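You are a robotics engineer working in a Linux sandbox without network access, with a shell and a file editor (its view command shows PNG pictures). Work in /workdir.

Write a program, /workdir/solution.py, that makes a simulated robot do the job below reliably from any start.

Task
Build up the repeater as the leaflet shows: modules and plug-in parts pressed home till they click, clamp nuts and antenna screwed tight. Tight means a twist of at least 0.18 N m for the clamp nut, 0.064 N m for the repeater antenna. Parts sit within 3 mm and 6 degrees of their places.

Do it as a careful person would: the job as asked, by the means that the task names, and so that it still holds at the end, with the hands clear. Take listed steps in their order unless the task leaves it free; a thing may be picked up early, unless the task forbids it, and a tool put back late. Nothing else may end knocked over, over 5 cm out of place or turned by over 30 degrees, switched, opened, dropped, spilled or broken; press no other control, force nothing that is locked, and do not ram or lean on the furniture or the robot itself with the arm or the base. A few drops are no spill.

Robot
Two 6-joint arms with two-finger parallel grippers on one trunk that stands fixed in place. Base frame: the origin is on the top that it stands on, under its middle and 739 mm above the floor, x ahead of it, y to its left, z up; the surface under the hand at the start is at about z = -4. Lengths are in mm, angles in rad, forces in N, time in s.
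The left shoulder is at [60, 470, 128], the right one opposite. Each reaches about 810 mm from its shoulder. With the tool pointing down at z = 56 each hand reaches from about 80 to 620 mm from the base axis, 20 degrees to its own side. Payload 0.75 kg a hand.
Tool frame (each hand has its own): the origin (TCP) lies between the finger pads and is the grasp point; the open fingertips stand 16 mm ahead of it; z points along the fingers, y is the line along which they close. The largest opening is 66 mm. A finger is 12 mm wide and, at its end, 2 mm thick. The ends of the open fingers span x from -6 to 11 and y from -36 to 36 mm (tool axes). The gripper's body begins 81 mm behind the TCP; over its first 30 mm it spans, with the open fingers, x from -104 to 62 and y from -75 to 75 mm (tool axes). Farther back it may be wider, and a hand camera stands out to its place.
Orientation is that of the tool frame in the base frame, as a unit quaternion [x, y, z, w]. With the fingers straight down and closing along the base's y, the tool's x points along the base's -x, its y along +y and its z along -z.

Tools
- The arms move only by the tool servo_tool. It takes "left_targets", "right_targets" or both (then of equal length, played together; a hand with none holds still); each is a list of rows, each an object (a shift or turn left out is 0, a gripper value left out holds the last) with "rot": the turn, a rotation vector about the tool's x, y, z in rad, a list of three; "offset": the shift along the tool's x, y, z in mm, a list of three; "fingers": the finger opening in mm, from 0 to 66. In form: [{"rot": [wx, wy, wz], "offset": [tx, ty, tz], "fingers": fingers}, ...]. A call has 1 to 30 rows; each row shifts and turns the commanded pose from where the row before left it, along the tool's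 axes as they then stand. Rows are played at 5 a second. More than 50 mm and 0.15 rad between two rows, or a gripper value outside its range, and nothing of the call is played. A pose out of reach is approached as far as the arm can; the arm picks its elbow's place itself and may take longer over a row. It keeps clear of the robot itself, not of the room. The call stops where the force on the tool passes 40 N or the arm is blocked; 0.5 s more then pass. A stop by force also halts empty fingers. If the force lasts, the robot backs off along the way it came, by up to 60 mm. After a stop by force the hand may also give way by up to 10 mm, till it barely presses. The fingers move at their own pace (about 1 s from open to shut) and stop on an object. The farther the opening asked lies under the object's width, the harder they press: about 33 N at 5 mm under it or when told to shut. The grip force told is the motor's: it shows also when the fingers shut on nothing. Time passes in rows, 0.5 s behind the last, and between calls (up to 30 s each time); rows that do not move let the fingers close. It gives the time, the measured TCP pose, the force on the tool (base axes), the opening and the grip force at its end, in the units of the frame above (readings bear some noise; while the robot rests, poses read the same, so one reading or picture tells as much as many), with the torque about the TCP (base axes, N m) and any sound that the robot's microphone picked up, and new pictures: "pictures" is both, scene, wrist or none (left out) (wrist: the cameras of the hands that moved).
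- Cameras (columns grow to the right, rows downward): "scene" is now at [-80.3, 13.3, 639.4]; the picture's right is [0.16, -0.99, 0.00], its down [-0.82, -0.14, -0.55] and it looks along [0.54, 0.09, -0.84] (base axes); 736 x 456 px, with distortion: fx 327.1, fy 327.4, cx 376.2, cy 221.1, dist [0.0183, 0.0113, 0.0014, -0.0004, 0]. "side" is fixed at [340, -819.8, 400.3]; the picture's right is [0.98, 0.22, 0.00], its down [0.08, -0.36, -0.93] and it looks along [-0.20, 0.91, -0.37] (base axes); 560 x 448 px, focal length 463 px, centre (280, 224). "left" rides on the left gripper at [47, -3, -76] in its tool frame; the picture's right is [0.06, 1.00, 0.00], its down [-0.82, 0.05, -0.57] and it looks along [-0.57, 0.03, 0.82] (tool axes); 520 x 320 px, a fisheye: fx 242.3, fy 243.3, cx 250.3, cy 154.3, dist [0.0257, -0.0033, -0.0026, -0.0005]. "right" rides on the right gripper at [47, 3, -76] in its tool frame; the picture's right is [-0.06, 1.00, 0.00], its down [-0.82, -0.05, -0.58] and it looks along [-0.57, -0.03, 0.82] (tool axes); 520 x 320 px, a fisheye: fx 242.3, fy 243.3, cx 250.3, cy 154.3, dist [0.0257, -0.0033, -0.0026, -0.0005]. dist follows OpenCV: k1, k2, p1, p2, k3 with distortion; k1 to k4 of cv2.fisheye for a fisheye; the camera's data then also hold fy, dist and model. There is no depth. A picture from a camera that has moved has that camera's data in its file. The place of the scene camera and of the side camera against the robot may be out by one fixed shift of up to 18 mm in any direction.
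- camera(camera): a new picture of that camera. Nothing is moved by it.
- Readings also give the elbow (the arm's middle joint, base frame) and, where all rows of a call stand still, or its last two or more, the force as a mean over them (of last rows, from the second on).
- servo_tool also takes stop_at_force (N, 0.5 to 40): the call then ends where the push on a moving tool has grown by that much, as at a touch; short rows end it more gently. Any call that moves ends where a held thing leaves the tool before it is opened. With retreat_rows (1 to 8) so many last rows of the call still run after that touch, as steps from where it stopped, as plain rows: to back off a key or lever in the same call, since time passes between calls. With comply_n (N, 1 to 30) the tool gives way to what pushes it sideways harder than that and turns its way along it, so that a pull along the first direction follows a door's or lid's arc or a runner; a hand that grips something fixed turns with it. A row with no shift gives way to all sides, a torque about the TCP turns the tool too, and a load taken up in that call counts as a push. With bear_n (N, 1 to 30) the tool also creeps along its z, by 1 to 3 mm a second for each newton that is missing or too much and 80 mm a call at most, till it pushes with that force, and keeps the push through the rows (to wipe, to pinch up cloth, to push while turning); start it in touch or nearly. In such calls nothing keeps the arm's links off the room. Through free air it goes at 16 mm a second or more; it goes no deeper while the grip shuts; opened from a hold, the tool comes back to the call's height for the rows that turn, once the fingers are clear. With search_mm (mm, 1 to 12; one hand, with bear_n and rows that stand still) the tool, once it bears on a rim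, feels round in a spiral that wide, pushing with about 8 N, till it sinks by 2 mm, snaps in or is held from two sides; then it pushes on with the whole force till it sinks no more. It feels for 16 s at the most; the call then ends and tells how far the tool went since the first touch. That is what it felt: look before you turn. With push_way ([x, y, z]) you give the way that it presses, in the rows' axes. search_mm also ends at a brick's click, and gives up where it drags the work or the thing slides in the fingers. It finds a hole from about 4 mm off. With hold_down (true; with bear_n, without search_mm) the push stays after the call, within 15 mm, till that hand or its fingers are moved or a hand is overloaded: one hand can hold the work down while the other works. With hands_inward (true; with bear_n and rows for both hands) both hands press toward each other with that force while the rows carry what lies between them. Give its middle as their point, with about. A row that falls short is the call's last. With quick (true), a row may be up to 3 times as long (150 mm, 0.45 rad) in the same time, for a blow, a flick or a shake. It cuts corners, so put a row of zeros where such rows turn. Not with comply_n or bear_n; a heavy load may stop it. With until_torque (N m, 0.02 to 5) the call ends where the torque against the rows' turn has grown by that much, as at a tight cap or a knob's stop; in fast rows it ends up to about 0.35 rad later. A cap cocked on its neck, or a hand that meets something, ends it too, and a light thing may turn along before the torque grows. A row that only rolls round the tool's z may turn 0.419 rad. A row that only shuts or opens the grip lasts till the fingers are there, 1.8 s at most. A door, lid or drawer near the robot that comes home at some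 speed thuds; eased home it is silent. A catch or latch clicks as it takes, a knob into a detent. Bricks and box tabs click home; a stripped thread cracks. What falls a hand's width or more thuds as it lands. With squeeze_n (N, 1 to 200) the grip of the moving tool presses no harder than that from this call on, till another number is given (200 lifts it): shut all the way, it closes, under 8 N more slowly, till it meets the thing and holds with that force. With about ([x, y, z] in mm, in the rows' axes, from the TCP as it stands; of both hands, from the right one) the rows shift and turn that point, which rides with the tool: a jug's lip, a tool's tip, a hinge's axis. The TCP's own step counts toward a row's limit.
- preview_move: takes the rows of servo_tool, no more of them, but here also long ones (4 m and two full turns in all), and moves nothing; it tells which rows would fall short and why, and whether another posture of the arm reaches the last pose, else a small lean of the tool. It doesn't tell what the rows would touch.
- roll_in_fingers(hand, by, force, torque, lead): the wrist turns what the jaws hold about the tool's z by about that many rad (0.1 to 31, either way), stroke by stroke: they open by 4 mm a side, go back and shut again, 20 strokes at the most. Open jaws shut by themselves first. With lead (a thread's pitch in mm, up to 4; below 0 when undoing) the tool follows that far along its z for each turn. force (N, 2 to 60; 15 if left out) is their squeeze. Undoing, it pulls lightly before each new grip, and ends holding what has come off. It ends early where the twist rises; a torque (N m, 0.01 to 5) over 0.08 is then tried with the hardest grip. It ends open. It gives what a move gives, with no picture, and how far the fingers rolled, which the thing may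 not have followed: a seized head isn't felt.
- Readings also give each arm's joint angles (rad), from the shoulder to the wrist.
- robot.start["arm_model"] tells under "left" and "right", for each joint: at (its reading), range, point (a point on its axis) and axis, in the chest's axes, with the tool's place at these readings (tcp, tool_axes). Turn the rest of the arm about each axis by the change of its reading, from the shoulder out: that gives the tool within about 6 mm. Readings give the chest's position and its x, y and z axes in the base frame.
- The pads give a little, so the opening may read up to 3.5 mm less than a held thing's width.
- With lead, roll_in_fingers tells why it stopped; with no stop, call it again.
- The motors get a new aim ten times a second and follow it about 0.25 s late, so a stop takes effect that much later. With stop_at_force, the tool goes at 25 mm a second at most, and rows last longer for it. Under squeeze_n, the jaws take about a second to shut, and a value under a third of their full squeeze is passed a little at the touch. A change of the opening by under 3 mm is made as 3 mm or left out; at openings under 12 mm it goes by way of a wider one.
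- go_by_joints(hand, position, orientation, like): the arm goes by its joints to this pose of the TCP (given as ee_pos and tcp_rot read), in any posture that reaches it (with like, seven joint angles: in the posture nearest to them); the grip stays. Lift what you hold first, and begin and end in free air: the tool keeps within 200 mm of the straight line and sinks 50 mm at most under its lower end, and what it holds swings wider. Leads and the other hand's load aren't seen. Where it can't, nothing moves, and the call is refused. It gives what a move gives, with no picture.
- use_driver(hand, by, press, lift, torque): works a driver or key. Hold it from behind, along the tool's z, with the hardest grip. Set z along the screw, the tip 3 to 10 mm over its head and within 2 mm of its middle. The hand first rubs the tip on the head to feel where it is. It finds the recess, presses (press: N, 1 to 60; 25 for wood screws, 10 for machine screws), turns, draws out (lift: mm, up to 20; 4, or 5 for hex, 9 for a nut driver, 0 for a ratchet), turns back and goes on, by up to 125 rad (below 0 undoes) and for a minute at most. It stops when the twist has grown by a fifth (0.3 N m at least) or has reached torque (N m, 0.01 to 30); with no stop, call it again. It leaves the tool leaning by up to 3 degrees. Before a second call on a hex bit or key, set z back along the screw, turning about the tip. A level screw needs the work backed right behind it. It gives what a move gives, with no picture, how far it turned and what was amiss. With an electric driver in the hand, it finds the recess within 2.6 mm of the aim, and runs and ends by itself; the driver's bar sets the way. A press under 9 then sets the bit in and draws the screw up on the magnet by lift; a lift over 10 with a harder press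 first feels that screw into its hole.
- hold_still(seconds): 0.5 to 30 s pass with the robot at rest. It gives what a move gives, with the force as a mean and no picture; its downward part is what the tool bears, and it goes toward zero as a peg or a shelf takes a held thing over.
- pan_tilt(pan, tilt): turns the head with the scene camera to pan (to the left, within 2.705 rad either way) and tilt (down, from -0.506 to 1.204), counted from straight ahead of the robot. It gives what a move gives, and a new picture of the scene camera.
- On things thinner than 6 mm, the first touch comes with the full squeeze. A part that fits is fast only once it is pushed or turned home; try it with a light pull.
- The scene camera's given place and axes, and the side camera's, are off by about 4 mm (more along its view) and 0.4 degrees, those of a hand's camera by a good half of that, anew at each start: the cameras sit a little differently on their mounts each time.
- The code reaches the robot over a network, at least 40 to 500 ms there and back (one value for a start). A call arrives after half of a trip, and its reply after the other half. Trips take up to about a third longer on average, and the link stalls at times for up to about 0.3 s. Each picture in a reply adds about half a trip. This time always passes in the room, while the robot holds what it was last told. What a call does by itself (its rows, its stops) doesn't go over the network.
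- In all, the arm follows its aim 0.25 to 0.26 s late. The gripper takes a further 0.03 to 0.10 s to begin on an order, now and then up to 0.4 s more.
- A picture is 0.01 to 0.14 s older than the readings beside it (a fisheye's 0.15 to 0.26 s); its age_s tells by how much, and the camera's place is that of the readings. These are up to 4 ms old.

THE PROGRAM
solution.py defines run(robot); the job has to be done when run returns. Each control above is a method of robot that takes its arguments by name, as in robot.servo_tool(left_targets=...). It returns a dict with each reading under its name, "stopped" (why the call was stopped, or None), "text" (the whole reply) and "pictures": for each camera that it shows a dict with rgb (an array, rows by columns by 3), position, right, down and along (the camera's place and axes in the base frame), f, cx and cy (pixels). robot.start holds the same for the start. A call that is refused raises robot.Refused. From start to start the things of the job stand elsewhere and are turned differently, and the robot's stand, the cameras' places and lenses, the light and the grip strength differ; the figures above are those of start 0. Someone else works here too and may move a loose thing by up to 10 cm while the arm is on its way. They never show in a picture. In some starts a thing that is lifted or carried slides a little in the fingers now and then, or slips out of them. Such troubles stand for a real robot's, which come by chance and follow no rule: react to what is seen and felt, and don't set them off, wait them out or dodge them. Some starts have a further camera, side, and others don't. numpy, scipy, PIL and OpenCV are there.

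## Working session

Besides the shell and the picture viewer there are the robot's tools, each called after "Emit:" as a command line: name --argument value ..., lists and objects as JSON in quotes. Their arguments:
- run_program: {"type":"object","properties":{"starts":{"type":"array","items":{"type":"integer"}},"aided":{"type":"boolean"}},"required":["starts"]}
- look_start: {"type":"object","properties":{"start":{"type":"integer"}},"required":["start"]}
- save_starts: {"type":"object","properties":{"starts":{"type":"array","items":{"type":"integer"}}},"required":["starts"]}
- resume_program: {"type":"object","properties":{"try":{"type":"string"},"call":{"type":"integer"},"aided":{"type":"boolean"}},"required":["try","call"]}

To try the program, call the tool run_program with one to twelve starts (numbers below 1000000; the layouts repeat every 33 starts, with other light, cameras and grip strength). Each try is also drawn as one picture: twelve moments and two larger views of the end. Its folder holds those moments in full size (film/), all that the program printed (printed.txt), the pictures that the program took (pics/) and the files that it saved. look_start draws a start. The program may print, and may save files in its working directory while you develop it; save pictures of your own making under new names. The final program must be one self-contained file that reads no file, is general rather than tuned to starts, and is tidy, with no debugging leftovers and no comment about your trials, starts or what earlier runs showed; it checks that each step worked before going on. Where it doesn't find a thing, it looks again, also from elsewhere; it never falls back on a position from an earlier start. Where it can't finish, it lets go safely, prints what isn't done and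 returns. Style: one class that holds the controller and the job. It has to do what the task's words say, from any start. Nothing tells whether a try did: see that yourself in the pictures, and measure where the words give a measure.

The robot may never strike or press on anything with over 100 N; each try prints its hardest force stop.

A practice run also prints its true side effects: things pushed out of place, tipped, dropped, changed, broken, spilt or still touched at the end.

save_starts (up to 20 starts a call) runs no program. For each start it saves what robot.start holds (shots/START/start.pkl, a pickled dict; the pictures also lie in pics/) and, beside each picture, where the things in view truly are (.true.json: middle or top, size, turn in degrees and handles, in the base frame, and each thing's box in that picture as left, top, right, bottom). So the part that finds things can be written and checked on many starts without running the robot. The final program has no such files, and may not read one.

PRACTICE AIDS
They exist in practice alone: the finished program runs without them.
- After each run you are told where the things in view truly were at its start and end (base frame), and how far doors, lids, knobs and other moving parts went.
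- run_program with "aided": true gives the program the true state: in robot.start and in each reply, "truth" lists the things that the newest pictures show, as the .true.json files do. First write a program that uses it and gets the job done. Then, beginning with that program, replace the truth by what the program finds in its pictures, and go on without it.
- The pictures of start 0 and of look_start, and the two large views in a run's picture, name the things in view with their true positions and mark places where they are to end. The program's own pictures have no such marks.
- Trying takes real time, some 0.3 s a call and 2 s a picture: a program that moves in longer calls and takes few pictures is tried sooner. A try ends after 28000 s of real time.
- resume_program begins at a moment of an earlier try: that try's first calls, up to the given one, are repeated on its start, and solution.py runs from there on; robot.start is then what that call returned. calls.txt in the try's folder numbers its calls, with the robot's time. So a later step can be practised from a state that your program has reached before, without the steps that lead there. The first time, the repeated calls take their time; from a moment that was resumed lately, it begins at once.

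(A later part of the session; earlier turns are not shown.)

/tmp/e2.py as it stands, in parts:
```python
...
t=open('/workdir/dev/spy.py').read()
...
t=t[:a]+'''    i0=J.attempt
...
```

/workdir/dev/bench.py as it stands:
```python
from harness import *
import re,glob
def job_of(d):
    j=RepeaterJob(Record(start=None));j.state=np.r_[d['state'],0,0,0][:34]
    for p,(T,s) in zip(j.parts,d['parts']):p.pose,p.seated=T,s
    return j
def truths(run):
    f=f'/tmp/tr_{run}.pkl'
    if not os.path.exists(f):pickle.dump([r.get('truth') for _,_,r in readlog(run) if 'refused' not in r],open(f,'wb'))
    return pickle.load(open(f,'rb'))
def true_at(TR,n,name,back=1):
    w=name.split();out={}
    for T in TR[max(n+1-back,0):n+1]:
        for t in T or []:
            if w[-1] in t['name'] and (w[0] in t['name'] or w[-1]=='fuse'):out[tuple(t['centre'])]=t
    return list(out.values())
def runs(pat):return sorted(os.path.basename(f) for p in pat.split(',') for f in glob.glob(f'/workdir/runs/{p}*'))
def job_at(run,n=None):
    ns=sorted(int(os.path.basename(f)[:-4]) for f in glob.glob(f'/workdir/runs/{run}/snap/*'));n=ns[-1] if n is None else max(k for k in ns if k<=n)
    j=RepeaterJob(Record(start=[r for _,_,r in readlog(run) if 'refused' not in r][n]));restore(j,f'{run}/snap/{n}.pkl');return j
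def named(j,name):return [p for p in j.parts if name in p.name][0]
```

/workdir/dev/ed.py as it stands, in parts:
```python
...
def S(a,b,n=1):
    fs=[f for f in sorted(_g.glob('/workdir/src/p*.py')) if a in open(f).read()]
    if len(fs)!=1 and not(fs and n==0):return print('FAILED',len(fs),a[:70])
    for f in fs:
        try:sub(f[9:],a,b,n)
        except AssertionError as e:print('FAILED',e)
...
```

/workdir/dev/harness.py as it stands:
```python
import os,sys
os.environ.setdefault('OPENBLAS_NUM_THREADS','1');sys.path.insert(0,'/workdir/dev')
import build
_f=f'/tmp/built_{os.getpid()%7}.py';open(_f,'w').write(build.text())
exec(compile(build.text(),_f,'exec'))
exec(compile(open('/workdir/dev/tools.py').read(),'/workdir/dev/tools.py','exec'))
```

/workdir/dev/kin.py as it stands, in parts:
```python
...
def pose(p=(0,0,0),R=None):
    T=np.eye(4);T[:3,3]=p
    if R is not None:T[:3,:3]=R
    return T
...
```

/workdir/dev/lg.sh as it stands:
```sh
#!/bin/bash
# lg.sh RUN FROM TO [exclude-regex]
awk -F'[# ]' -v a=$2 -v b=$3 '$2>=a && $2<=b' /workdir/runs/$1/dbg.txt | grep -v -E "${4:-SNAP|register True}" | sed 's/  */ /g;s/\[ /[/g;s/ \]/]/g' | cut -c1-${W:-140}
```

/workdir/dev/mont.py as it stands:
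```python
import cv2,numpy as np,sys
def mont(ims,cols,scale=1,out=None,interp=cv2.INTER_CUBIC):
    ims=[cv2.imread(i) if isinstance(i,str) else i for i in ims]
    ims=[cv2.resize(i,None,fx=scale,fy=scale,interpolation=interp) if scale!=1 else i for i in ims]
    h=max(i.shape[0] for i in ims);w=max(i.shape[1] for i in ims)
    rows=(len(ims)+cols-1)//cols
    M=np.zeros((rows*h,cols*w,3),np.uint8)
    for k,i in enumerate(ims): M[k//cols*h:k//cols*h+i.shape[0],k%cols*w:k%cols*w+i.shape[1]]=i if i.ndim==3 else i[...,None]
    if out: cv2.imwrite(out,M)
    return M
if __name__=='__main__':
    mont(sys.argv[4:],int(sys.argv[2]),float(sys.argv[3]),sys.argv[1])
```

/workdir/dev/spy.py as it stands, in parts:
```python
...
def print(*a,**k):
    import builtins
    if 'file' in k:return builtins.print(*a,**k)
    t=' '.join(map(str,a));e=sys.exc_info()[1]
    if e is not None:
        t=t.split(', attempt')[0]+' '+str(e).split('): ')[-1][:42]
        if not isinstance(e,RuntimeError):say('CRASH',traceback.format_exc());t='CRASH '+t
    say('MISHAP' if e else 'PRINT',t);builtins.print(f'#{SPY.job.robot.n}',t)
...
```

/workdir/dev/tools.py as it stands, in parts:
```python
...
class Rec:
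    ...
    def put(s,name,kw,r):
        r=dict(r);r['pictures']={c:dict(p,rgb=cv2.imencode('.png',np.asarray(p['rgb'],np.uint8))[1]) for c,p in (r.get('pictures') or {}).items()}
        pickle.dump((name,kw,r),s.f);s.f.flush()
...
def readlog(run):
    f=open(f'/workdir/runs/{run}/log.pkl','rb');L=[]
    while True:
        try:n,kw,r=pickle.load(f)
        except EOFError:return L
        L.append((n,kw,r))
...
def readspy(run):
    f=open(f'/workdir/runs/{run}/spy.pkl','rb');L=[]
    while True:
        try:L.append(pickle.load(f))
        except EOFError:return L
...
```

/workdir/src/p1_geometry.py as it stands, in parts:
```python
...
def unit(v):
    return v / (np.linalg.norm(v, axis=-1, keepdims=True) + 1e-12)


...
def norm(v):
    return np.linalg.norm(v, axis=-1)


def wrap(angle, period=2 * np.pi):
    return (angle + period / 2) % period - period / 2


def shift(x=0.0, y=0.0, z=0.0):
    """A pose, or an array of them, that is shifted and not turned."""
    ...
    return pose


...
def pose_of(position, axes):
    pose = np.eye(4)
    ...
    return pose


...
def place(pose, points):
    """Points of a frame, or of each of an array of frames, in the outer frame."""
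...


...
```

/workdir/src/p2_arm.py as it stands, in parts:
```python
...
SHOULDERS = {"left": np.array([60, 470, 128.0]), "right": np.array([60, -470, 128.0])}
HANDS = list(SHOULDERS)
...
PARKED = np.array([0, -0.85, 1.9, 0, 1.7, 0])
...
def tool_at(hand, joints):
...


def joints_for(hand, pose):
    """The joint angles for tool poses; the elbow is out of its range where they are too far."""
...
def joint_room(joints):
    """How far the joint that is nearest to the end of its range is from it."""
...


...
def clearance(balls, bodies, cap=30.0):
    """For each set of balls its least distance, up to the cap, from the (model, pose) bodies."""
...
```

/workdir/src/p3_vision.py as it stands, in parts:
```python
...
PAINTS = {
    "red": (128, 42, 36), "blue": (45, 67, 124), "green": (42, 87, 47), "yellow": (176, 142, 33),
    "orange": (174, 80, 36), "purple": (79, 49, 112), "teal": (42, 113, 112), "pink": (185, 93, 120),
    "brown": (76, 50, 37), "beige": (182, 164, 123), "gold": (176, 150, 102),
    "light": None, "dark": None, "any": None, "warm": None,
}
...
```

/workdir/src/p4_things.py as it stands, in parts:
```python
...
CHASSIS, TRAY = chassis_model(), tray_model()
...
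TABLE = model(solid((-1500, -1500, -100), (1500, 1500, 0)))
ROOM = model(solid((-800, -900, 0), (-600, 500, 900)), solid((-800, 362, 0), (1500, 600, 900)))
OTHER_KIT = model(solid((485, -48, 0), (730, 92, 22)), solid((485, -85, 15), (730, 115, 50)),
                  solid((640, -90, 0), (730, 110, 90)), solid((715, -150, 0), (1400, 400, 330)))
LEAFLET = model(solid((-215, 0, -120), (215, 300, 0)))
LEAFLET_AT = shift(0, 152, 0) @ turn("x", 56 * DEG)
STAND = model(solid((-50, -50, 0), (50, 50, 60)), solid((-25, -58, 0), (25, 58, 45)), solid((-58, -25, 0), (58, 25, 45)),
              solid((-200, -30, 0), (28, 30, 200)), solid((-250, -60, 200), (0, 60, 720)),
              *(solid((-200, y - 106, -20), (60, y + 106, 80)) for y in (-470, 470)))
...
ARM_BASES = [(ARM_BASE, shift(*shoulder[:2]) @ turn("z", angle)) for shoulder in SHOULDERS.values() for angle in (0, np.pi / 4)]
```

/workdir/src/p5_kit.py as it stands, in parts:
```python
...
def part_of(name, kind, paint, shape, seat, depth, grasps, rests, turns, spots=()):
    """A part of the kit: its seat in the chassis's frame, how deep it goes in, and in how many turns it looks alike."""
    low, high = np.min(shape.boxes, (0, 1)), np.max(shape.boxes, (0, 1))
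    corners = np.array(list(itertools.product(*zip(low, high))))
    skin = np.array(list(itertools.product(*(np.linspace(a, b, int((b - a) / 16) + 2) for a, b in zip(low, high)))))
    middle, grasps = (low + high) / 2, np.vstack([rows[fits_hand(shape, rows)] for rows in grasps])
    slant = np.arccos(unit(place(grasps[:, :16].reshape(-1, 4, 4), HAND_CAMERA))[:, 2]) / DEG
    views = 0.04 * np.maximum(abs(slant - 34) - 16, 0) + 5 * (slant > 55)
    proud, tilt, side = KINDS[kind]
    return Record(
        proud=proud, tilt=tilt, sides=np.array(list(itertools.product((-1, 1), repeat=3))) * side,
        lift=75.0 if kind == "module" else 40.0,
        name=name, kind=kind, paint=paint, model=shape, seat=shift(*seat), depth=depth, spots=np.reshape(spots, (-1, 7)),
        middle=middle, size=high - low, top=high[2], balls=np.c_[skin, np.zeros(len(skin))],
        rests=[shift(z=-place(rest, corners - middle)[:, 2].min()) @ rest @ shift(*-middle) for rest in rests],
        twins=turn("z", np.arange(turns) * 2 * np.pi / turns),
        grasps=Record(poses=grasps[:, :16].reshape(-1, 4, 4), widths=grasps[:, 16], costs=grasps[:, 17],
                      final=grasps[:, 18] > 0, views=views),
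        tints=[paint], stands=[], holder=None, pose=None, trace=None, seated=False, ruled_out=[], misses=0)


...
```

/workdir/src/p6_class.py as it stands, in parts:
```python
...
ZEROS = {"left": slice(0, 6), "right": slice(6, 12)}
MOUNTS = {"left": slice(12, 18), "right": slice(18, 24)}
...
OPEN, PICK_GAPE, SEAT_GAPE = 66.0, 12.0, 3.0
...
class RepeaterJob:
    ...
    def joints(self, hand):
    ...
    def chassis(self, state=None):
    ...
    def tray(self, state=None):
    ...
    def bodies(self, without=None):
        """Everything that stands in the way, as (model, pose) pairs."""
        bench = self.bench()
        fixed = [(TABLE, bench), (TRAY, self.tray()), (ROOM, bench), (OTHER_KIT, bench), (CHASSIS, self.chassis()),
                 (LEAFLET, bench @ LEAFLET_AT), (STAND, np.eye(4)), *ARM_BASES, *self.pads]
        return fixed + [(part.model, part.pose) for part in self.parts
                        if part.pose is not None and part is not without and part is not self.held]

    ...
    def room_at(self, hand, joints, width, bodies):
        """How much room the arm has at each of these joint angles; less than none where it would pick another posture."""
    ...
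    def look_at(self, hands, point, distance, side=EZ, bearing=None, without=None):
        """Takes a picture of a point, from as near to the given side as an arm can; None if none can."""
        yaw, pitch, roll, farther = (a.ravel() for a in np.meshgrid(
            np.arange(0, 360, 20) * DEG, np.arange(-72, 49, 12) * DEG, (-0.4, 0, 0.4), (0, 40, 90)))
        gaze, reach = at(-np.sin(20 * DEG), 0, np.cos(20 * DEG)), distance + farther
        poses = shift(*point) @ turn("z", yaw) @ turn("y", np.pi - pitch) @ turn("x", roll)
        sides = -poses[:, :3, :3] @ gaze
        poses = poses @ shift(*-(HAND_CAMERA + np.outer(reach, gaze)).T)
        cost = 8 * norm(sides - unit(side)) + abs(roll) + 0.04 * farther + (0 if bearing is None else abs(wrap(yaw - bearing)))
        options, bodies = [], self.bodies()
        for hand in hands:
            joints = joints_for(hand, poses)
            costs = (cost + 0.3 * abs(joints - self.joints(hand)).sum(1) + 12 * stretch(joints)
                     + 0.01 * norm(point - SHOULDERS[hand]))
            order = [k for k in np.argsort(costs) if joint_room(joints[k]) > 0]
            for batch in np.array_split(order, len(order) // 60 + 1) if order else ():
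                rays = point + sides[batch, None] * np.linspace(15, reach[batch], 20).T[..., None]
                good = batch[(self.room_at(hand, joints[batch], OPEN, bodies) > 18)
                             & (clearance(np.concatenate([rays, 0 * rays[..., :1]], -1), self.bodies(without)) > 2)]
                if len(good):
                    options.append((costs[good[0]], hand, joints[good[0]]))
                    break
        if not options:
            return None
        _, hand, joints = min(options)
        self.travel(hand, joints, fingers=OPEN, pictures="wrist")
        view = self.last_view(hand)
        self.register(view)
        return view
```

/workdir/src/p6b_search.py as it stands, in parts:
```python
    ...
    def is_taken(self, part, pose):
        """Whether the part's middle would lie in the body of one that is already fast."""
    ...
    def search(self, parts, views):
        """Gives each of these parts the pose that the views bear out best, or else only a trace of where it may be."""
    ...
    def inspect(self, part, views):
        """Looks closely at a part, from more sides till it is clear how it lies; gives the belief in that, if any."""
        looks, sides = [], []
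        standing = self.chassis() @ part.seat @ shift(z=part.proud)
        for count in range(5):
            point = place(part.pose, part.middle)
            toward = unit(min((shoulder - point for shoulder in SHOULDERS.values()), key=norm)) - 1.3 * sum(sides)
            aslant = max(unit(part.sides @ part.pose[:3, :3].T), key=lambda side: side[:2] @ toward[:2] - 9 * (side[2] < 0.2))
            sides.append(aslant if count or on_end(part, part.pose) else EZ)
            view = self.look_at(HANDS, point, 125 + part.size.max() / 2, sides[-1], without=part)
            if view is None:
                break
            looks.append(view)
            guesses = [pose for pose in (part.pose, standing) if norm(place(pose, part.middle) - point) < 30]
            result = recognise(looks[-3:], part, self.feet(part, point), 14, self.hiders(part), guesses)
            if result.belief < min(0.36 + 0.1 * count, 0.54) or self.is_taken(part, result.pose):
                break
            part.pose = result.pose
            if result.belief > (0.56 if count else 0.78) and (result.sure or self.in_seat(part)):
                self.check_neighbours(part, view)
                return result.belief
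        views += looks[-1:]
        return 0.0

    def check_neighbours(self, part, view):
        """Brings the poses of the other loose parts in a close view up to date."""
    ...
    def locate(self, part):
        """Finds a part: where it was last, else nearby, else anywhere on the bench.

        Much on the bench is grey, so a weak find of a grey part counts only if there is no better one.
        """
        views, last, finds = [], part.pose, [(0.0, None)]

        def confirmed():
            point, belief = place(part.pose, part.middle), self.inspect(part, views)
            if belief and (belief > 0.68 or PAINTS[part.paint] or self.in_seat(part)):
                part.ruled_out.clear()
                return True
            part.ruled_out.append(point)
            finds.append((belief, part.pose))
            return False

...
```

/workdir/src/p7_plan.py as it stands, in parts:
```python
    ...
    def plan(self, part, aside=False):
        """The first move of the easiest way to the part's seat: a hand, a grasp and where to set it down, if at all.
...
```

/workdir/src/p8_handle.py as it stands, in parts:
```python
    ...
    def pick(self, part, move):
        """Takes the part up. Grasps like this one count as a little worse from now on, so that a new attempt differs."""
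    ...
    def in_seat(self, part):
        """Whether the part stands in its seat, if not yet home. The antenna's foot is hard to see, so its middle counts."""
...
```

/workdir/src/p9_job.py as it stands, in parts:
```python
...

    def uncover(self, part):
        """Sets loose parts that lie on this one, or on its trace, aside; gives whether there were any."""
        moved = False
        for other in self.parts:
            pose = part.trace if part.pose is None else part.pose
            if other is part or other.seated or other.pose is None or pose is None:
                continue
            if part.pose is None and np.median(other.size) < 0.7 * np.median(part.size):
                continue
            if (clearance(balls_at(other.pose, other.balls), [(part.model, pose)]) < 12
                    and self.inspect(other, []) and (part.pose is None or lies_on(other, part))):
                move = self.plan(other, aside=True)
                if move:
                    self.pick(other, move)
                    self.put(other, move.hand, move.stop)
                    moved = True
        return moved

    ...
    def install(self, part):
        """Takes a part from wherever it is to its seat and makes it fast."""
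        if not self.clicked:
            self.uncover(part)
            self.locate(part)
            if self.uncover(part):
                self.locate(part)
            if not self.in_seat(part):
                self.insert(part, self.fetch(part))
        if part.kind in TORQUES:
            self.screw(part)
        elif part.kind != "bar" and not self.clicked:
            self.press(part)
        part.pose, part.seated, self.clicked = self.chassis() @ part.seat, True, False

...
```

```bash
cd /workdir && W=130 dev/lg.sh 033_start298 0 20 "SNAP|found"; cd dev; cat > t83.py <<'EOF'
from bench import *
for run in runs(sys.argv[1]):
    for n in (30,None):
        j=job_at(run,n);s=j.state;print(run[9:],*[(1000*s[ZEROS[h]]).round().astype(int) for h in HANDS],*[(s[MOUNTS[h]]*[1,1,1,1e3,1e3,1e3]).round().astype(int) for h in HANDS],[round(j.mounts[h][2,3]) for h in HANDS],s[24:27].round())
EOF
python t83.py 033_start298,033_start300,033_start302 | sed 's/  */ /g'
```

```text
#0 0 BEGIN looking round
#0 0 CALL survey
#5 12 register True [0.93, 0.98] [210.0, 105.0] [-1.2 1.1 5.4 -0.1 -0.2 -0.] [0.3 0.8 -0. 0. 0. 0.]
#6 19 register True [0.0, 0.96] [0.0, 115.0] [-1.2 -0.4 -0.8 0.9 -0.7 2.7] [0.3 0.5 -0. 0. -0. 0.]
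#8 27 register True [0.9, 0.97] [230.0, 85.0] [1.9 -1.7 0.8 -0.6 0.2 -0.1] [0.1 0.6 -0.1 0. 0. 0.]
#9 29 register True [0.79, 0.98] [4.0, 120.0] [1. -0.3 -0.5 -0.1 0. 0.2] [0.1 0.4 -0. 0. 0. -0.]
#10 31 register True [0.0, 0.99] [0.0, 110.0] [0. -0.5 0.5 -0.1 -0. 0.] [0.2 0.5 -0.1 0. 0. 0.]
#11 36 register True [0.86, 0.98] [26.0, 127.0] [0.1 0.5 -0.9 -0.1 0.1 0.1] [-0.1 0.4 -0. 0.1 0. -0.]
#14 50 register True [0.9, 0.97] [246.0, 38.0] [-2.2 -10. -4.9 -1.5 -4.2 1.6] [-0.4 0.5 -0. 0.2 0. -0.]
#16 58 register True [0.94, 0.94] [290.0, 40.0] [-1.8 -1.8 -0.9 -0.1 0. 0.] [-0.3 0.5 -0. 0.1 0.1 -0.]
#17 62 register True [0.87, 0.95] [268.0, 93.0] [1.2 -0.5 -0.1 0.3 -0.4 -0.] [-0.3 0.5 -0. 0.1 0. -0.]
#18 65 register True [0.82, 0.95] [180.0, 19.0] [0. 0. -0.1 -0. 0.1 0.] [-0.3 0.6 -0. 0.1 0. -0.]
#19 70 register True-few [0.89, 0.0] [56.0, 0.0] [0.4 -0. -0.3 0.1 0. -0.] [-0.2 0.5 -0. 0.1 0. -0.]
#20 73 register True-few [0.93, 0.0] [22.0, 0.0] [0. 0. 0. 0. 0. 0.] [-0.2 0.5 -0. 0.1 0. -0.]
#20 73 DONE looking round
#20 73 BEGIN power module
298 [-34 0 1 46 -79 -42] [-10 6 -9 -14 2 -55] [ 1 3 -1 -5 -2 -1] [ 1 0 -2 -1 -5 2] [-71, -74] [330. 199. -10.]
298 [-37 7 -4 49 -78 -45] [-11 3 0 -15 -2 -53] [ 0 3 -1 -3 0 0] [ 0 0 -3 -1 -3 3] [-71, -74] [330. 197. -10.]
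300 [ -4 3 -2 41 38 -46] [ 14 5 -8 -12 -10 38] [-1 1 0 -1 -3 0] [-2 -1 -2 -2 2 3] [-79, -76] [376. 54. -5.]
300 [ -3 3 0 37 37 -48] [ 16 1 -4 -13 -10 40] [-2 1 0 1 -1 0] [-2 -1 -2 -2 4 4] [-79, -76] [375. 53. -5.]
302 [12 -4 0 -8 24 -8] [ -8 -8 4 43 -16 -37] [-1 -4 -1 -2 -3 4] [ 0 1 -1 -6 -3 3] [-76, -76] [351. 46. -2.]
302 [ 14 -7 9 -10 17 -9] [ -7 -5 3 44 -19 -37] [-1 -5 -1 -2 -2 4] [-1 1 -2 -6 -2 4] [-76, -76] [351. 47. -3.]
```

```bash
cd /workdir/dev && cat > t84.py <<'EOF'
from bench import *
for run in runs(sys.argv[1]):
    r=next(iter(readlog(run)))[2]
    print(run[9:],r['chest position'],r['chest axes'],r['arm_model']['left'] if 0 else '')
    m=r['arm_model']['left'];print([ (x['point']) for x in (m['joints'] if 'joints' in m else m)][:3])
    for h in HANDS:
        T=pose_of(r[h+'_ee_pos'],Rotation.from_quat(r[h+'_tcp_rot']).as_matrix());q=r[h+'_joint angles'];print(h,(joints_for(h,T)-np.r_[q[:2],q[3:]]).round(3))
    TR=truths(run);seen=set()
    for tag,n,d in readspy(run):
        if tag in('rec','approach') and re.search('module',d['name']) and n<170:
            j=job_of(d);p=named(j,d['name']);t=true_at(TR,n,d['name']);v=d['view']
            if t and n not in range(102,149):print(n,d['name'][:5],np.array(t[0]['centre']),(place(d['out'],p.middle)-t[0]['centre']).round(),v.joints.round(1),v.pose[:3,3].round())
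EOF
python t84.py 033_start298 | sed 's/  */ /g'
```

```text
298 [0.0, 0.0, 128.1] [[1.0, 0.0, 0.0], [0.0, 1.0, 0.0], [0.0, 0.0, 1.0]] Traceback (most recent call last):
  File "/workdir/dev/t84.py", line 5, in <module>
    m=r['arm_model']['left'];print([ (x['point']) for x in (m['joints'] if 'joints' in m else m)][:3])
                                      ~^^^^^^^^^
TypeError: string indices must be integers, not 'str'
```

```bash
cd /workdir/dev && sed -i "s/;print(\[ (x.*$/;print(str(m)[:420])/" t84.py && python t84.py 033_start298 | sed 's/  */ /g'
```

```text
298 [0.0, 0.0, 128.1] [[1.0, 0.0, 0.0], [0.0, 1.0, 0.0], [0.0, 0.0, 1.0]] 
{'at': [0.11083, 0.00035, 0.0, 1.4844, -0.00175, 1.6729, 0.10996], 'range': [[-3.05433, 3.05433], [-1.81514, 1.22173], [0.0, 0.0], [0.03491, 3.10669], [-3.05433, 3.05433], [-1.8326, 2.19911], [-3.05433, 3.05433]], 'point': [[60.0, 470.0, -48.0], [60.0, 470.0, 0.0], [60.0, 470.0, 0.0], [119.3, 463.4, 300.0], [317.3, 441.3, 317.2], [416.3, 430.3, 325.8], [414.7, 430.7, 221.1]], 'axis': [[0.0, 0.0, -1.0], [0.1107, 0.993
left [-0.22 0. -0. 0. -0. -0.22]
right [-0. -0. 0. -0. -0. 0.]Traceback (most recent call last):
  File "/workdir/dev/t84.py", line 12, in <module>
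    if t and n not in range(102,149):print(n,d['name'][:5],np.array(t[0]['centre']),(place(d['out'],p.middle)-t[0]['centre']).round(),v.joints.round(1),v.pose[:3,3].round())
                                                                                                                                      ^^^^^^^^
AttributeError: 'dict' object has no attribute 'joints'
```

```bash
cd /workdir/dev && sed -i "s/v=d\['view'\]/v=fat(d['view'])/; /arm_model/d" t84.py && python t84.py 033_start298 | sed 's/  */ /g' | tail -n +3
```

```text
21 power [382. 532. 6.] [16. -6. 0.] [0.1 0.3 1.6 0.1 1.7 0.4] [412. 521. 186.]
22 power [382. 532. 6.] [16. -6. -1.] [-0.4 -0.1 2.5 0.9 1. -1.6] [289. 418. 98.]
23 power [382. 532. 6.] [16. -6. 0.] [-0.3 0.2 2.1 0.7 1.2 -2.2] [387. 405. 82.]
35 power [429. 535. 50.] [16. -5. -1.] [-0.3 0. 2.2 0.8 1.1 -1.8] [382. 417. 129.]
58 recei [100. 240. 6.] [12. -1. 1.] [-1.5 -0. 2.1 0.2 1.5 0.5] [106. 227. 187.]
59 recei [100. 240. 6.] [13. -2. 1.] [-2.1 -0.5 2.7 0.6 1.2 -1.2] [ 28. 348. 126.]
60 recei [100. 240. 6.] [12. -2. 3.] [-1.4 0.4 1.8 0. 1.7 0.1] [120. 188. 136.]
73 recei [429. 534. 50.] [19. -6. -1.] [ 0.7 -0. 2.4 -1.3 0.9 -1. ] [370. 570. 169.]
95 contr [142. 660. 6.] [19. -2. -0.] [ 0.6 -0.5 2.5 0.4 1.2 1.4] [167. 645. 188.]
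96 contr [142. 660. 6.] [20. -1. -1.] [ 1.8 -0.4 2.5 -0.5 1.3 1. ] [ 56. 610. 146.]
98 contr [142. 660. 6.] [19. -1. -1.] [0.8 0.2 2. 0.2 1.6 2.9] [280. 729. 124.]
100 contr [142. 660. 6.] [20. 0. -1.] [ 1.8 -0.4 2.5 -0.5 1.3 1. ] [ 56. 613. 148.]
150 trans [209. 478. 6.] [16. -3. 1.] [-0.2 -0.2 2.3 0.1 1.5 0.4] [237. 469. 187.]
151 trans [209. 478. 6.] [17. -3. 1.] [ 0.7 -0.4 2.5 -0.4 1.4 0.8] [164. 542. 163.]
153 trans [209. 478. 6.] [17. -4. 0.] [-0.9 -0.3 2.4 0.3 1.6 -1.8] [166. 320. 151.]
155 trans [209. 478. 6.] [16. -2. -1.] [ 1.2 0.3 2.3 -0.6 1.6 2.9] [202. 646. 41.]
162 trans [212. 478. 6.] [17. -3. 0.] [ 0.3 -0.2 2.3 -0.2 1.5 -0.3] [237. 487. 189.]
163 trans [212. 478. 6.] [17. -3. 0.] [ 0.7 -0.4 2.5 -0.4 1.4 0.8] [166. 542. 162.]
165 trans [212. 478. 6.] [17. -3. 0.] [-0.9 -0.3 2.4 0.3 1.6 -1.8] [168. 319. 151.]
167 trans [212. 478. 6.] [16. -2. -1.] [ 1.1 0.3 2.3 -0.6 1.6 2.9] [210. 639. 37.]
```

```bash
cd /workdir/dev && cat > t82.py <<'EOF'
from bench import *
for run in runs(sys.argv[1]):
    TR=truths(run);A=[];b=[];seen=set()
    for tag,n,d in readspy(run):
        if tag=='rec' and d['name'] not in seen and re.search('module|link|crystal',d['name']):
            seen.add(d['name']);j=job_of(d);p=named(j,d['name']);t=true_at(TR,n,d['name'])
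            if t:
                c=np.array(t[0]['centre']);e=place(d['out'],p.middle)-c
                if norm(e)<22:A+=[[1,0,-c[1]],[0,1,c[0]]];b+=list(e[:2])
    x=np.linalg.lstsq(np.array(A),b,rcond=None)[0];s=job_at(run,30).state
    print(run[9:],*[f'{np.array([x[0]-x[2]*S[1],x[1]+x[2]*S[0]]).round()} {(tool_at(h,PARKED+s[ZEROS[h]])-tool_at(h,PARKED))[:2,3].round()} |' for h,S in SHOULDERS.items()])
EOF
python t82.py 033,032 | sed 's/  */ /g'
```

```text
297 [-4. 2.] [-4. 8.] | [2. 2.] [1. 3.] |
299 [-3. 1.] [-4. 1.] | [-2. 1.] [-3. 10.] |
303 [-3. 2.] [-4. 8.] | [4. 2.] [-1. 9.] |
306 [-2. -1.] [-2. -9.] | [-8. -1.] [-8. -0.] |
307 [-2. -0.] [-4. -7.] | [-7. -0.] [-9. 4.] |
308 [-1. -1.] [1. 2.] | [-1. -1.] [ -0. -10.] |
309 [2. 1.] [4. 5.] | [1. 1.] [1. 0.] |
310 [ 3. -0.] [ 5. 12.] | [ 4. -0.] [ 5. -4.] |
311 [-7. -2.] [-9. -8.] | [ 2. -2.] [ 0. -2.] |
298 [16. -0.] [15. 4.] | [ 0. -0.] [ 1. -4.] |
300 [-8. 0.] [-6. 8.] | [3. 0.] [ 3. -0.] |
302 [-5. 1.] [-5. 0.] | [2. 1.] [1. 7.] |
304 [-2. 1.] [-2. 3.] | [-5. 1.] [-5. -0.] |
312 [-1. -1.] [-0. -7.] | [ 3. -1.] [ 2. -1.] |
313 [-3. 1.] [-3. 2.] | [6. 1.] [4. 7.] |
314 [-3. -3.] [-4. -9.] | [-1. -3.] [-4. -6.] |
318 [-2. 0.] [0. 5.] | [-5. 0.] [-4. -4.] |
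320 [-1. -1.] [ -4. -11.] | [ 5. -1.] [0. 4.] |
321 [1. 2.] [1. 6.] | [0. 2.] [ 1. -0.] |
322 [3. 1.] [1. 4.] | [-2. 1.] [-3. 7.] |
325 [-3. -1.] [-4. -2.] | [-1. -1.] [-0. 4.] |
```

```bash
cd /workdir && cat > dev/e1.py <<'EOF'
from ed import *
S('''        bench = self.bench()
        fixed = [(TABLE, bench), (TRAY, self.tray()), (ROOM, bench), (OTHER_KIT, bench), (CHASSIS, self.chassis()),
                 (LEAFLET, bench @ LEAFLET_AT), (STAND, np.eye(4)), *ARM_BASES, *self.pads]
''','''        # An arm's base is as far ahead of its given place as the tool is of its reading.
        leads = [(tool_at(hand, PARKED + self.state[ZEROS[hand]]) - tool_at(hand, PARKED))[0, 3] for hand in HANDS]
        bench, bases = self.bench(), [(shape, shift(lead) @ pose) for (shape, pose), lead in zip(ARM_BASES, np.repeat(leads, 2))]
        fixed = [(TABLE, bench), (TRAY, self.tray()), (ROOM, bench), (OTHER_KIT, bench), (CHASSIS, self.chassis()),
                 (LEAFLET, bench @ LEAFLET_AT), (STAND, np.eye(4)), *bases, *self.pads]
''')
EOF
cd dev && python e1.py; cd ..; grep -n "BEGIN squelch" runs/033_start313/dbg.txt; W=130 dev/lg.sh 033_start313 690 800 "SNAP|register True|found [^s]| grip|fingers|crystal|push|miss|check_seat|approach"; grep "found squel" runs/033_start313/dbg.txt | head -1
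```

```text
548:#679 1728 BEGIN squelch knob
#704 1834 SEARCH squelch knob [80. -177. 21.] .15 .10 .51 .45 .37 .38 .65* .16 .33 .34 .40 .37 .19 .16 .41 .11 .23 .22 .25 .17 .30
#707 1852 inspect squelch knob right 0.67 False [81. -182. 22.] [-0. 1. 0.] [0.67]
#709 1860 inspect squelch knob right 0.34 False [81. -182. 23.] [0. -1. -0.] [0.67, 0.01]
#709 1860 SEARCH squelch knob [-20. -254. 10.] .14 .16 .56* .42 .37 .39 .34 .35 .40 .37 .19 .15 .41 .10 .33 .18 .22 .20 .30 .26 .2
#713 1882 inspect squelch knob left 0.37 False [-25. -258. 9.] [-0. -1. 0.] [0.37]
#715 1891 inspect squelch knob left 0.31 True [-29. -266. 10.] [0. 1. 0.] [0.33, 0.27]
#715 1891 found squelch knob [391. 127. 8.] .14 .16 .37 .39 .40 .37 .34 .35 .41 .10 .33 .18 .22 .20 .30 .26 .28 .26 .27 .30 .38 .3
#715 1891 SEARCH squelch knob [391. 128. 8.] .67*
#719 1915 inspect squelch knob right 0.44 False [385. 134. 9.] [0. 1. -0.] [0.44]
#721 1924 inspect squelch knob right 0.43 True [391. 127. 9.] [0. -1. -0.] [0.32, 0.86]
#721 1924 SEARCH squelch knob [390. 88. 28.] .42 .49* .15 .14 .33 .35 .39 .36 .41 .10 .32 .17 .25 .22 .28 .33 .30 .26 .28 .26 .38 
#722 1935 inspect squelch knob right 0.34 False [390. 88. 27.] [-0. 1. -0.] [0.45]
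#722 1935 SEARCH squelch knob [-10. 168. 10.] .15 .10 .30 .34 .41 .11 .32 .17 .25 .20 .27 .20 .28 .27 .26 .38 .34 .40 .33 .22 .43 
#726 1957 inspect squelch knob left 0.51 False [-7. 162. 9.] [-0. -1. -0.] [0.51]
#727 1962 inspect squelch knob left 0.49 False [-6. 164. 10.] [-0. 1. -0.] [0.49, 0.46]
#730 1976 inspect squelch knob right 0.45 True [-25. 170. 10.] [-0. -1. 0.] [0.43, 0.47, 0.41]
#730 1976 MISHAP squelch knob it is not seen
#731 1978 CALL survey
#748 2050 SEARCH squelch knob [56. -43. 101.] .30 .25 .27 .20 .34 .39 .38 .30 .12 .26 .34 .40 .38 .41 .32 .37 .42 .36 .28 .38 .18 
#751 2066 inspect squelch knob right 0.54 False [62. -51. 101.] [-0. 1. -0.] [0.57]
#752 2073 inspect squelch knob right 0.51 True [61. -52. 100.] [0. 1. -0.] [0.55, 0.46]
#755 2087 inspect squelch knob left 0.34 True [62. -51. 100.] [0. 1. -0.] [0.59, 0.41, 0.0]
#755 2087 SEARCH squelch knob None .30 .25 .28 .20 .12 .25 .35 .40 .39 .41 .38 .30 .36 .37 .34 .40 .43 .37 .28 .38 .17 .26 .44 .04
#755 2087 found squelch knob None .30 .25 .28 .20 .12 .25 .35 .40 .39 .41 .38 .30 .36 .37 .34 .40 .43 .37 .28 .38 .17 .26 .44 .04 
#755 2087 SEARCH squelch knob None .30 .25 .28 .20 .12 .25 .35 .40 .39 .41 .38 .30 .36 .37 .34 .40 .43 .37 .28 .38 .17 .26 .44 .04
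#755 2087 MISHAP squelch knob it is not seen
#756 2101 CALL survey
#771 2164 SEARCH squelch knob [391. 128. 9.] .20 .22 .36 .19 .32 .21 .38 .39 .30 .34 .28 .37 .48 .37 .20 .17 .40 .27 .57 .52 .57 .
#774 2181 inspect squelch knob right 0.44 True [385. 131. 8.] [0. 0. 1.] [0.44]
#775 2184 inspect squelch knob right 0.65 True [391. 129. 8.] [-0. -0. 1.] [0.57, 0.7]
#775 2184 SEARCH squelch knob [85. -180. 21.] .20 .22 .36 .19 .32 .21 .38 .39 .30 .34 .28 .37 .48 .37 .20 .17 .40 .27 .57* .52 .57
#776 2195 inspect squelch knob right 0.69 False [82. -182. 21.] [-0. -1. 0.] [0.69]
#778 2203 inspect squelch knob right 0.36 False [82. -182. 22.] [0. 1. -0.] [0.69, 0.04]
#778 2203 found squelch knob [57. -44. 101.] .20 .20 .37 .19 .32 .23 .38 .39 .30 .34 .31 .37 .48 .37 .20 .17 .40 .27 .21 .17 .25 .
#778 2203 SEARCH squelch knob [-42. -154. 21.] .40 .29 .20 .20 .37 .19 .32 .23 .38 .39 .30 .34 .31 .37 .48 .37 .20 .17 .40 .27 .49
#782 2232 inspect squelch knob left 0.58 False [-50. -163. 21.] [0. -1. 0.] [0.58]
#784 2242 inspect squelch knob left 0.36 True [-59. -172. 9.] [-0. 1. -0.] [0.6, 0.46]
#784 2242 SEARCH squelch knob [209. 29. 28.] .17 .09 .19 .38 .32 .22 .38 .38 .30 .34 .28 .36 .48* .37 .20 .19 .40 .27 .21 .18 .25 
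#788 2264 inspect squelch knob right 0.32 False [209. 30. 28.] [-0. -1. 0.] [0.32]
#788 2264 SEARCH squelch knob [208. -20. 28.] .18 .09 .21 .38 .49* .40 .24 .31 .38 .38 .33 .22 .22 .30 .16 .32 .20 .16 .25 .14 .40
#789 2271 inspect squelch knob right 0.31 False [212. -23. 28.] [-0. -1. 0.] [0.31]
#789 2271 PLAN squelch knob right w20 c0.6 g0.0 -8>-7 seat
#800 2315 servo_tool: stopped in row 3 (right hand): it sank and bears again, or i | the right tool went since the first touch: [1
#21 78  found squelch knob [ 343. -186.   21.] .61 .54 .35 .37 .34 .42 .22 .23 .18 .16 .39 .38 .73* .45 .38 .39 .33 .25 .37 .39 .36 .32 .19 .37 .35 .37 .38 .26 .25 .35 .66 .68 .40 .60 .48 .37 .27 .01 .35 .45 .45 .46
```

```bash
cd /workdir/dev && python cr.py 5 300 70+ '033_start313:knob:719:721' '033_start313:knob:774:775' '033_start313:knob:790:792' '033_start313:knob:707:709' '033_start313:knob:680:690'; W=130 ./lg.sh 033_start313 679 692 "SNAP|register True"; grep -E "found antenna" ../runs/033_start313/dbg.txt | cut -c1-100;  W=130 ./lg.sh 033_start313 772 775 "SNAP"
```

```text
12
#679 1728 check_seat 0.84/26 [0.5 1.5 -0.2 1.6 -0.4 1.3]
#679 1728 DONE pink crystal
#679 1728 BEGIN squelch knob
#680 1732 inspect squelch knob right 0.00 False [354. -164. 10.] [0. -1. 0.] [0.0]
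#683 1742 SEARCH squelch knob [81. -245. 10.] .00 .00 .07 .00 .35 .26 .26 .20 .33 .15 .39 .00 .18 .26 .27 .14 .52* .00 .45 .40 .40
#684 1750 inspect squelch knob right 0.28 False [69. -260. 10.] [0. -1. 0.] [0.28]
#684 1750 SEARCH squelch knob [83. -196. 21.] .07 .00 .35 .26 .26 .20 .39 .00 .25 .00 .33 .15 .39 .00 .18 .26 .27 .14 .45 .40 .40 
#685 1755 inspect squelch knob right 0.59 False [84. -182. 21.] [-0. -1. 0.] [0.59]
#686 1758 inspect squelch knob right 0.50 False [85. -191. 21.] [-0. -1. 0.] [0.51, 0.48]
#688 1770 inspect squelch knob right 0.36 True [84. -192. 21.] [-0. -1. 0.] [0.51, 0.48, 0.06]
#688 1770 CALL survey
#21 78  found antenna [388.  90.  48.] .57 .72*
#774 2181 register True-few [0.0, 0.96, 0.0, 0.0, 0.0, 0.0] [0.0, 28.0, 0.0, 0.0, 0.0, 0.0] [0. 0. 0. 0. 0. 0.] [0.2 0.2 0. 0.4 -0
#774 2181 inspect squelch knob right 0.44 True [385. 131. 8.] [0. 0. 1.] [0.44]
#775 2184 register True-few [0.0, 0.94, 0.0, 0.0, 0.0, 0.0] [0.0, 15.0, 0.0, 0.0, 0.0, 0.0] [0. 0. 0. 0. 0. 0.] [0.2 0.2 0. 0.4 -0
#775 2184 inspect squelch knob right 0.65 True [391. 129. 8.] [-0. -0. 1.] [0.57, 0.7]
#775 2184 SEARCH squelch knob [85. -180. 21.] .20 .22 .36 .19 .32 .21 .38 .39 .30 .34 .28 .37 .48 .37 .20 .17 .40 .27 .57* .52 .57
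```

View /workdir/v/a.png

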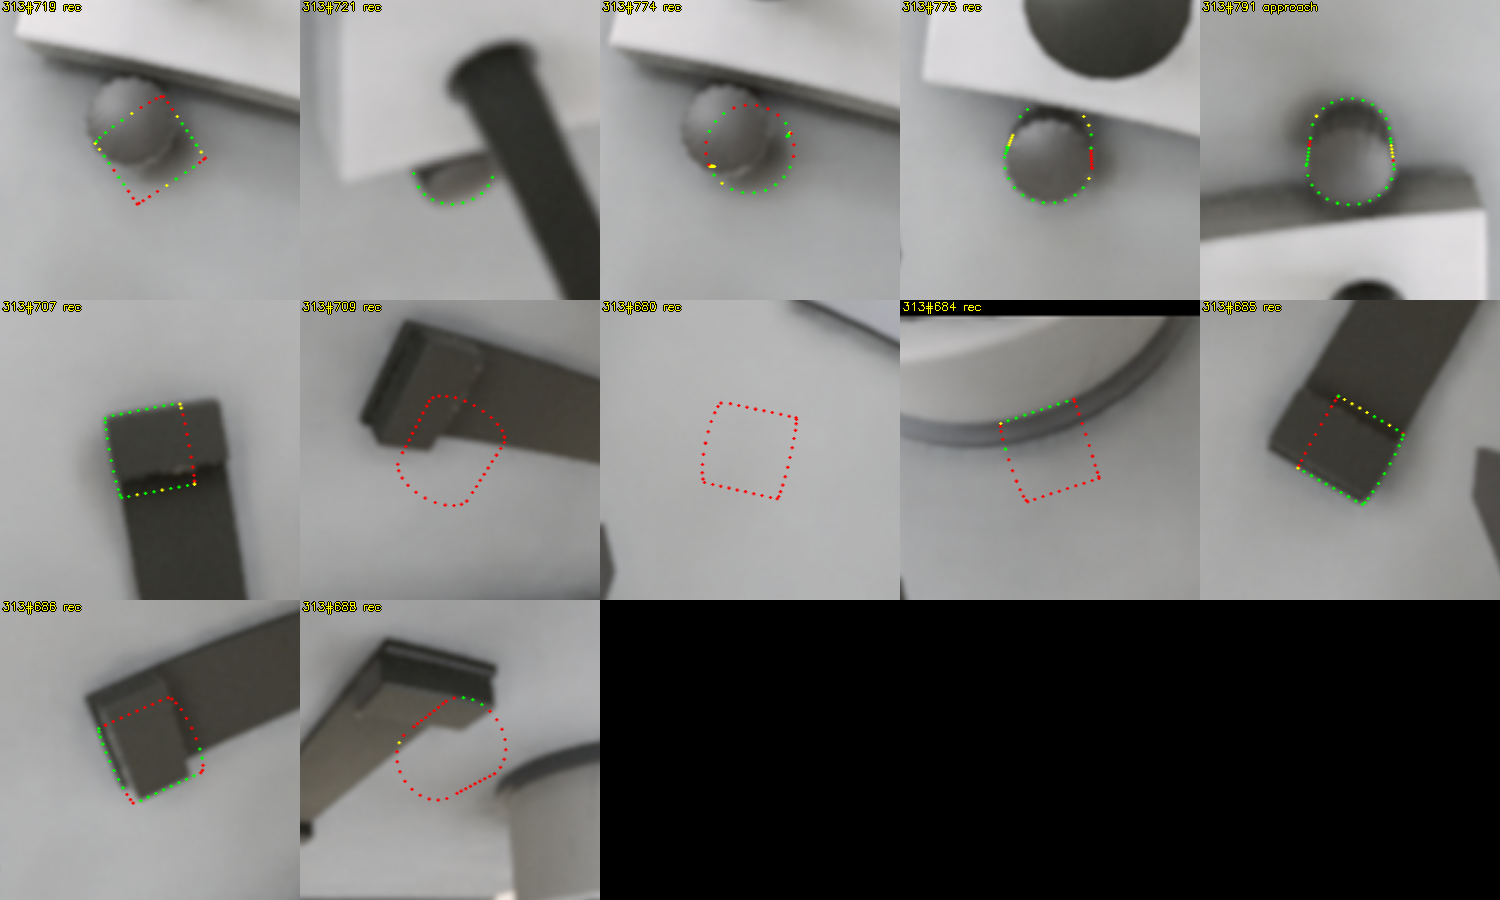

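```bash
cd /workdir/dev && python cr.py 3 440 400 '033_start313:knob:707:709' '033_start313:knob:688:688'
```

```text
3
```

View /workdir/v/a.png

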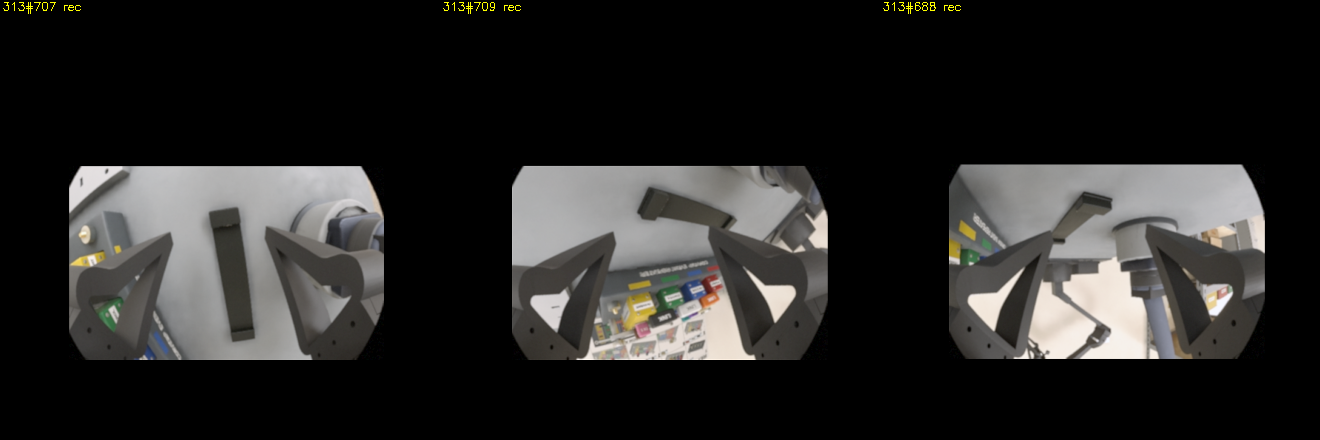

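```bash
cd /workdir && cat > dev/e1.py <<'EOF'
from ed import *
S('''        looks, sides = [], []
        standing =''','''        looks, sides, belief = [], [], 0.0
        standing =''')
S('''            if result.belief < min(0.36 + 0.1 * count, 0.54) or self.is_taken(part, result.pose):
                break
            part.pose = result.pose
            if result.belief > (0.56 if count else 0.78) and (result.sure or self.in_seat(part)):
                self.check_neighbours(part, view)
                return result.belief
        views += looks[-1:]
        return 0.0
''','''            belief = result.belief * (not self.is_taken(part, result.pose))
            if belief < min(0.36 + 0.1 * count, 0.54):
                break
            part.pose = result.pose
            part.sure = result.sure or self.in_seat(part)
            if part.sure and belief > (self.enough_for(part) if count else 0.78):
                self.check_neighbours(part, view)
                return belief
        views += looks[-1:]
        return belief * (belief > 0.56)

    def enough_for(self, part):
        """The belief that settles where a part is. Much on the bench is grey, so a grey part needs more."""
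        return 0.56 if part.sure and (PAINTS[part.paint] or self.in_seat(part)) else 0.68
''')
S('''        """Finds a part: where it was last, else nearby, else anywhere on the bench.

        Much on the bench is grey, so a weak find of a grey part counts only if there is no better one.
        """
''','''        """Finds a part: where it was last, else nearby, else anywhere. A weak find counts if there is no better one."""
''')
S('''            if belief and (belief > 0.68 or PAINTS[part.paint] or self.in_seat(part)):
''','''            if belief > self.enough_for(part):
''')
S('''pose=None, trace=None, seated=False,''','''pose=None, trace=None, sure=False, seated=False,''')
S('''        cost = 8 * norm(sides - unit(side)) + abs(roll) + 0.04 * farther + (0 if bearing is None else abs(wrap(yaw - bearing)))
''','''        rays = point + sides[:, None] * np.linspace(15, reach, 20).T[..., None]
        sight = clearance(np.concatenate([rays, 0 * rays[..., :1]], -1), self.bodies(without), 10.0)
        cost = (8 * norm(sides - unit(side)) + abs(roll) + 0.04 * farther - 0.4 * sight
                + (0 if bearing is None else abs(wrap(yaw - bearing))))
''')
S('''            order = [k for k in np.argsort(costs) if joint_room(joints[k]) > 0]
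''','''            order = [k for k in np.argsort(costs) if sight[k] > 2 and joint_room(joints[k]) > 0]
''')
S('''                rays = point + sides[batch, None] * np.linspace(15, reach[batch], 20).T[..., None]
                good = batch[(self.room_at(hand, joints[batch], OPEN, bodies) > 18)
                             & (clearance(np.concatenate([rays, 0 * rays[..., :1]], -1), self.bodies(without)) > 2)]
''','''                good = batch[self.room_at(hand, joints[batch], OPEN, bodies) > 18]
''')
S('''    def uncover(self, part):''','''    def set_aside(self, part):
        """Moves a loose part into the open; gives whether there was a way to."""
        move = self.plan(part, aside=True)
        if move:
            self.pick(part, move)
            self.put(part, move.hand, move.stop)
        return bool(move)

    def uncover(self, part):''')
S('''                move = self.plan(other, aside=True)
                if move:
                    self.pick(other, move)
                    self.put(other, move.hand, move.stop)
                    moved = True
''','''                moved |= self.set_aside(other)
''')
S('''            if self.uncover(part):
                self.locate(part)
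''','''            if self.uncover(part) or (not part.sure and self.set_aside(part)):
                self.locate(part)
''')
EOF
cd dev && python e1.py; cd ..; grep -n -A22 "^def clearance" src/*.py | cut -d- -f3- | cut -c1-140; grep -n "def restore" -A12 dev/tools.py
```

```text
src/p2_arm.py:107:def clearance(balls, bodies, cap=30.0):
    """For each set of balls its least distance, up to the cap, from the (model, pose) bodies."""
    flat = balls.reshape(-1, 4)
    gaps = np.full(len(flat), cap)
    if not len(flat):
        return np.zeros(balls.shape[:-2])
    low, high = (flat[:, :3] - flat[:, 3:] - cap).T.copy(), (flat[:, :3] + flat[:, 3:] + cap).T.copy()
    least, most = low.min(1), high.max(1)
    for shape, pose in bodies:
        for box in shape.boxes:
            middle, half = place(pose, (box[0] + box[1]) / 2), (box[1] - box[0]) / 2
            reach = abs(pose[:3, :3]) @ half
            if (least > middle + reach).any() or (most < middle - reach).any():
                continue
            near = np.flatnonzero(low[2] < middle[2] + reach[2])
            for k in (0, 1):
                near = near[(low[k, near] < middle[k] + reach[k]) & (high[k, near] > middle[k] - reach[k])]
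            out = abs((flat[near, :3] - middle) @ pose[:3, :3]) - half
            gaps[near] = np.minimum(gaps[near], norm(np.maximum(out, 0)) + np.minimum(out.max(1), 0) - flat[near, 3])
    return gaps.reshape(balls.shape[:-1]).min(-1)
67:def restore(j,path):
68-    d=pickle.load(open('/workdir/runs/'+path,'rb'))
69-    for p,q,h in zip(j.parts,d.pop('parts'),d.pop('held')):
70-        vars(p).update(q)
71-        if h:j.held=p
72-    vars(j).update(d)
73-    if len(j.state)<34:j.state=np.r_[j.state,0,0,0];j.doubt=np.pad(j.doubt,(0,3))+np.diag(np.r_[np.zeros(31),1e-2,1e-2,1e-6])
```

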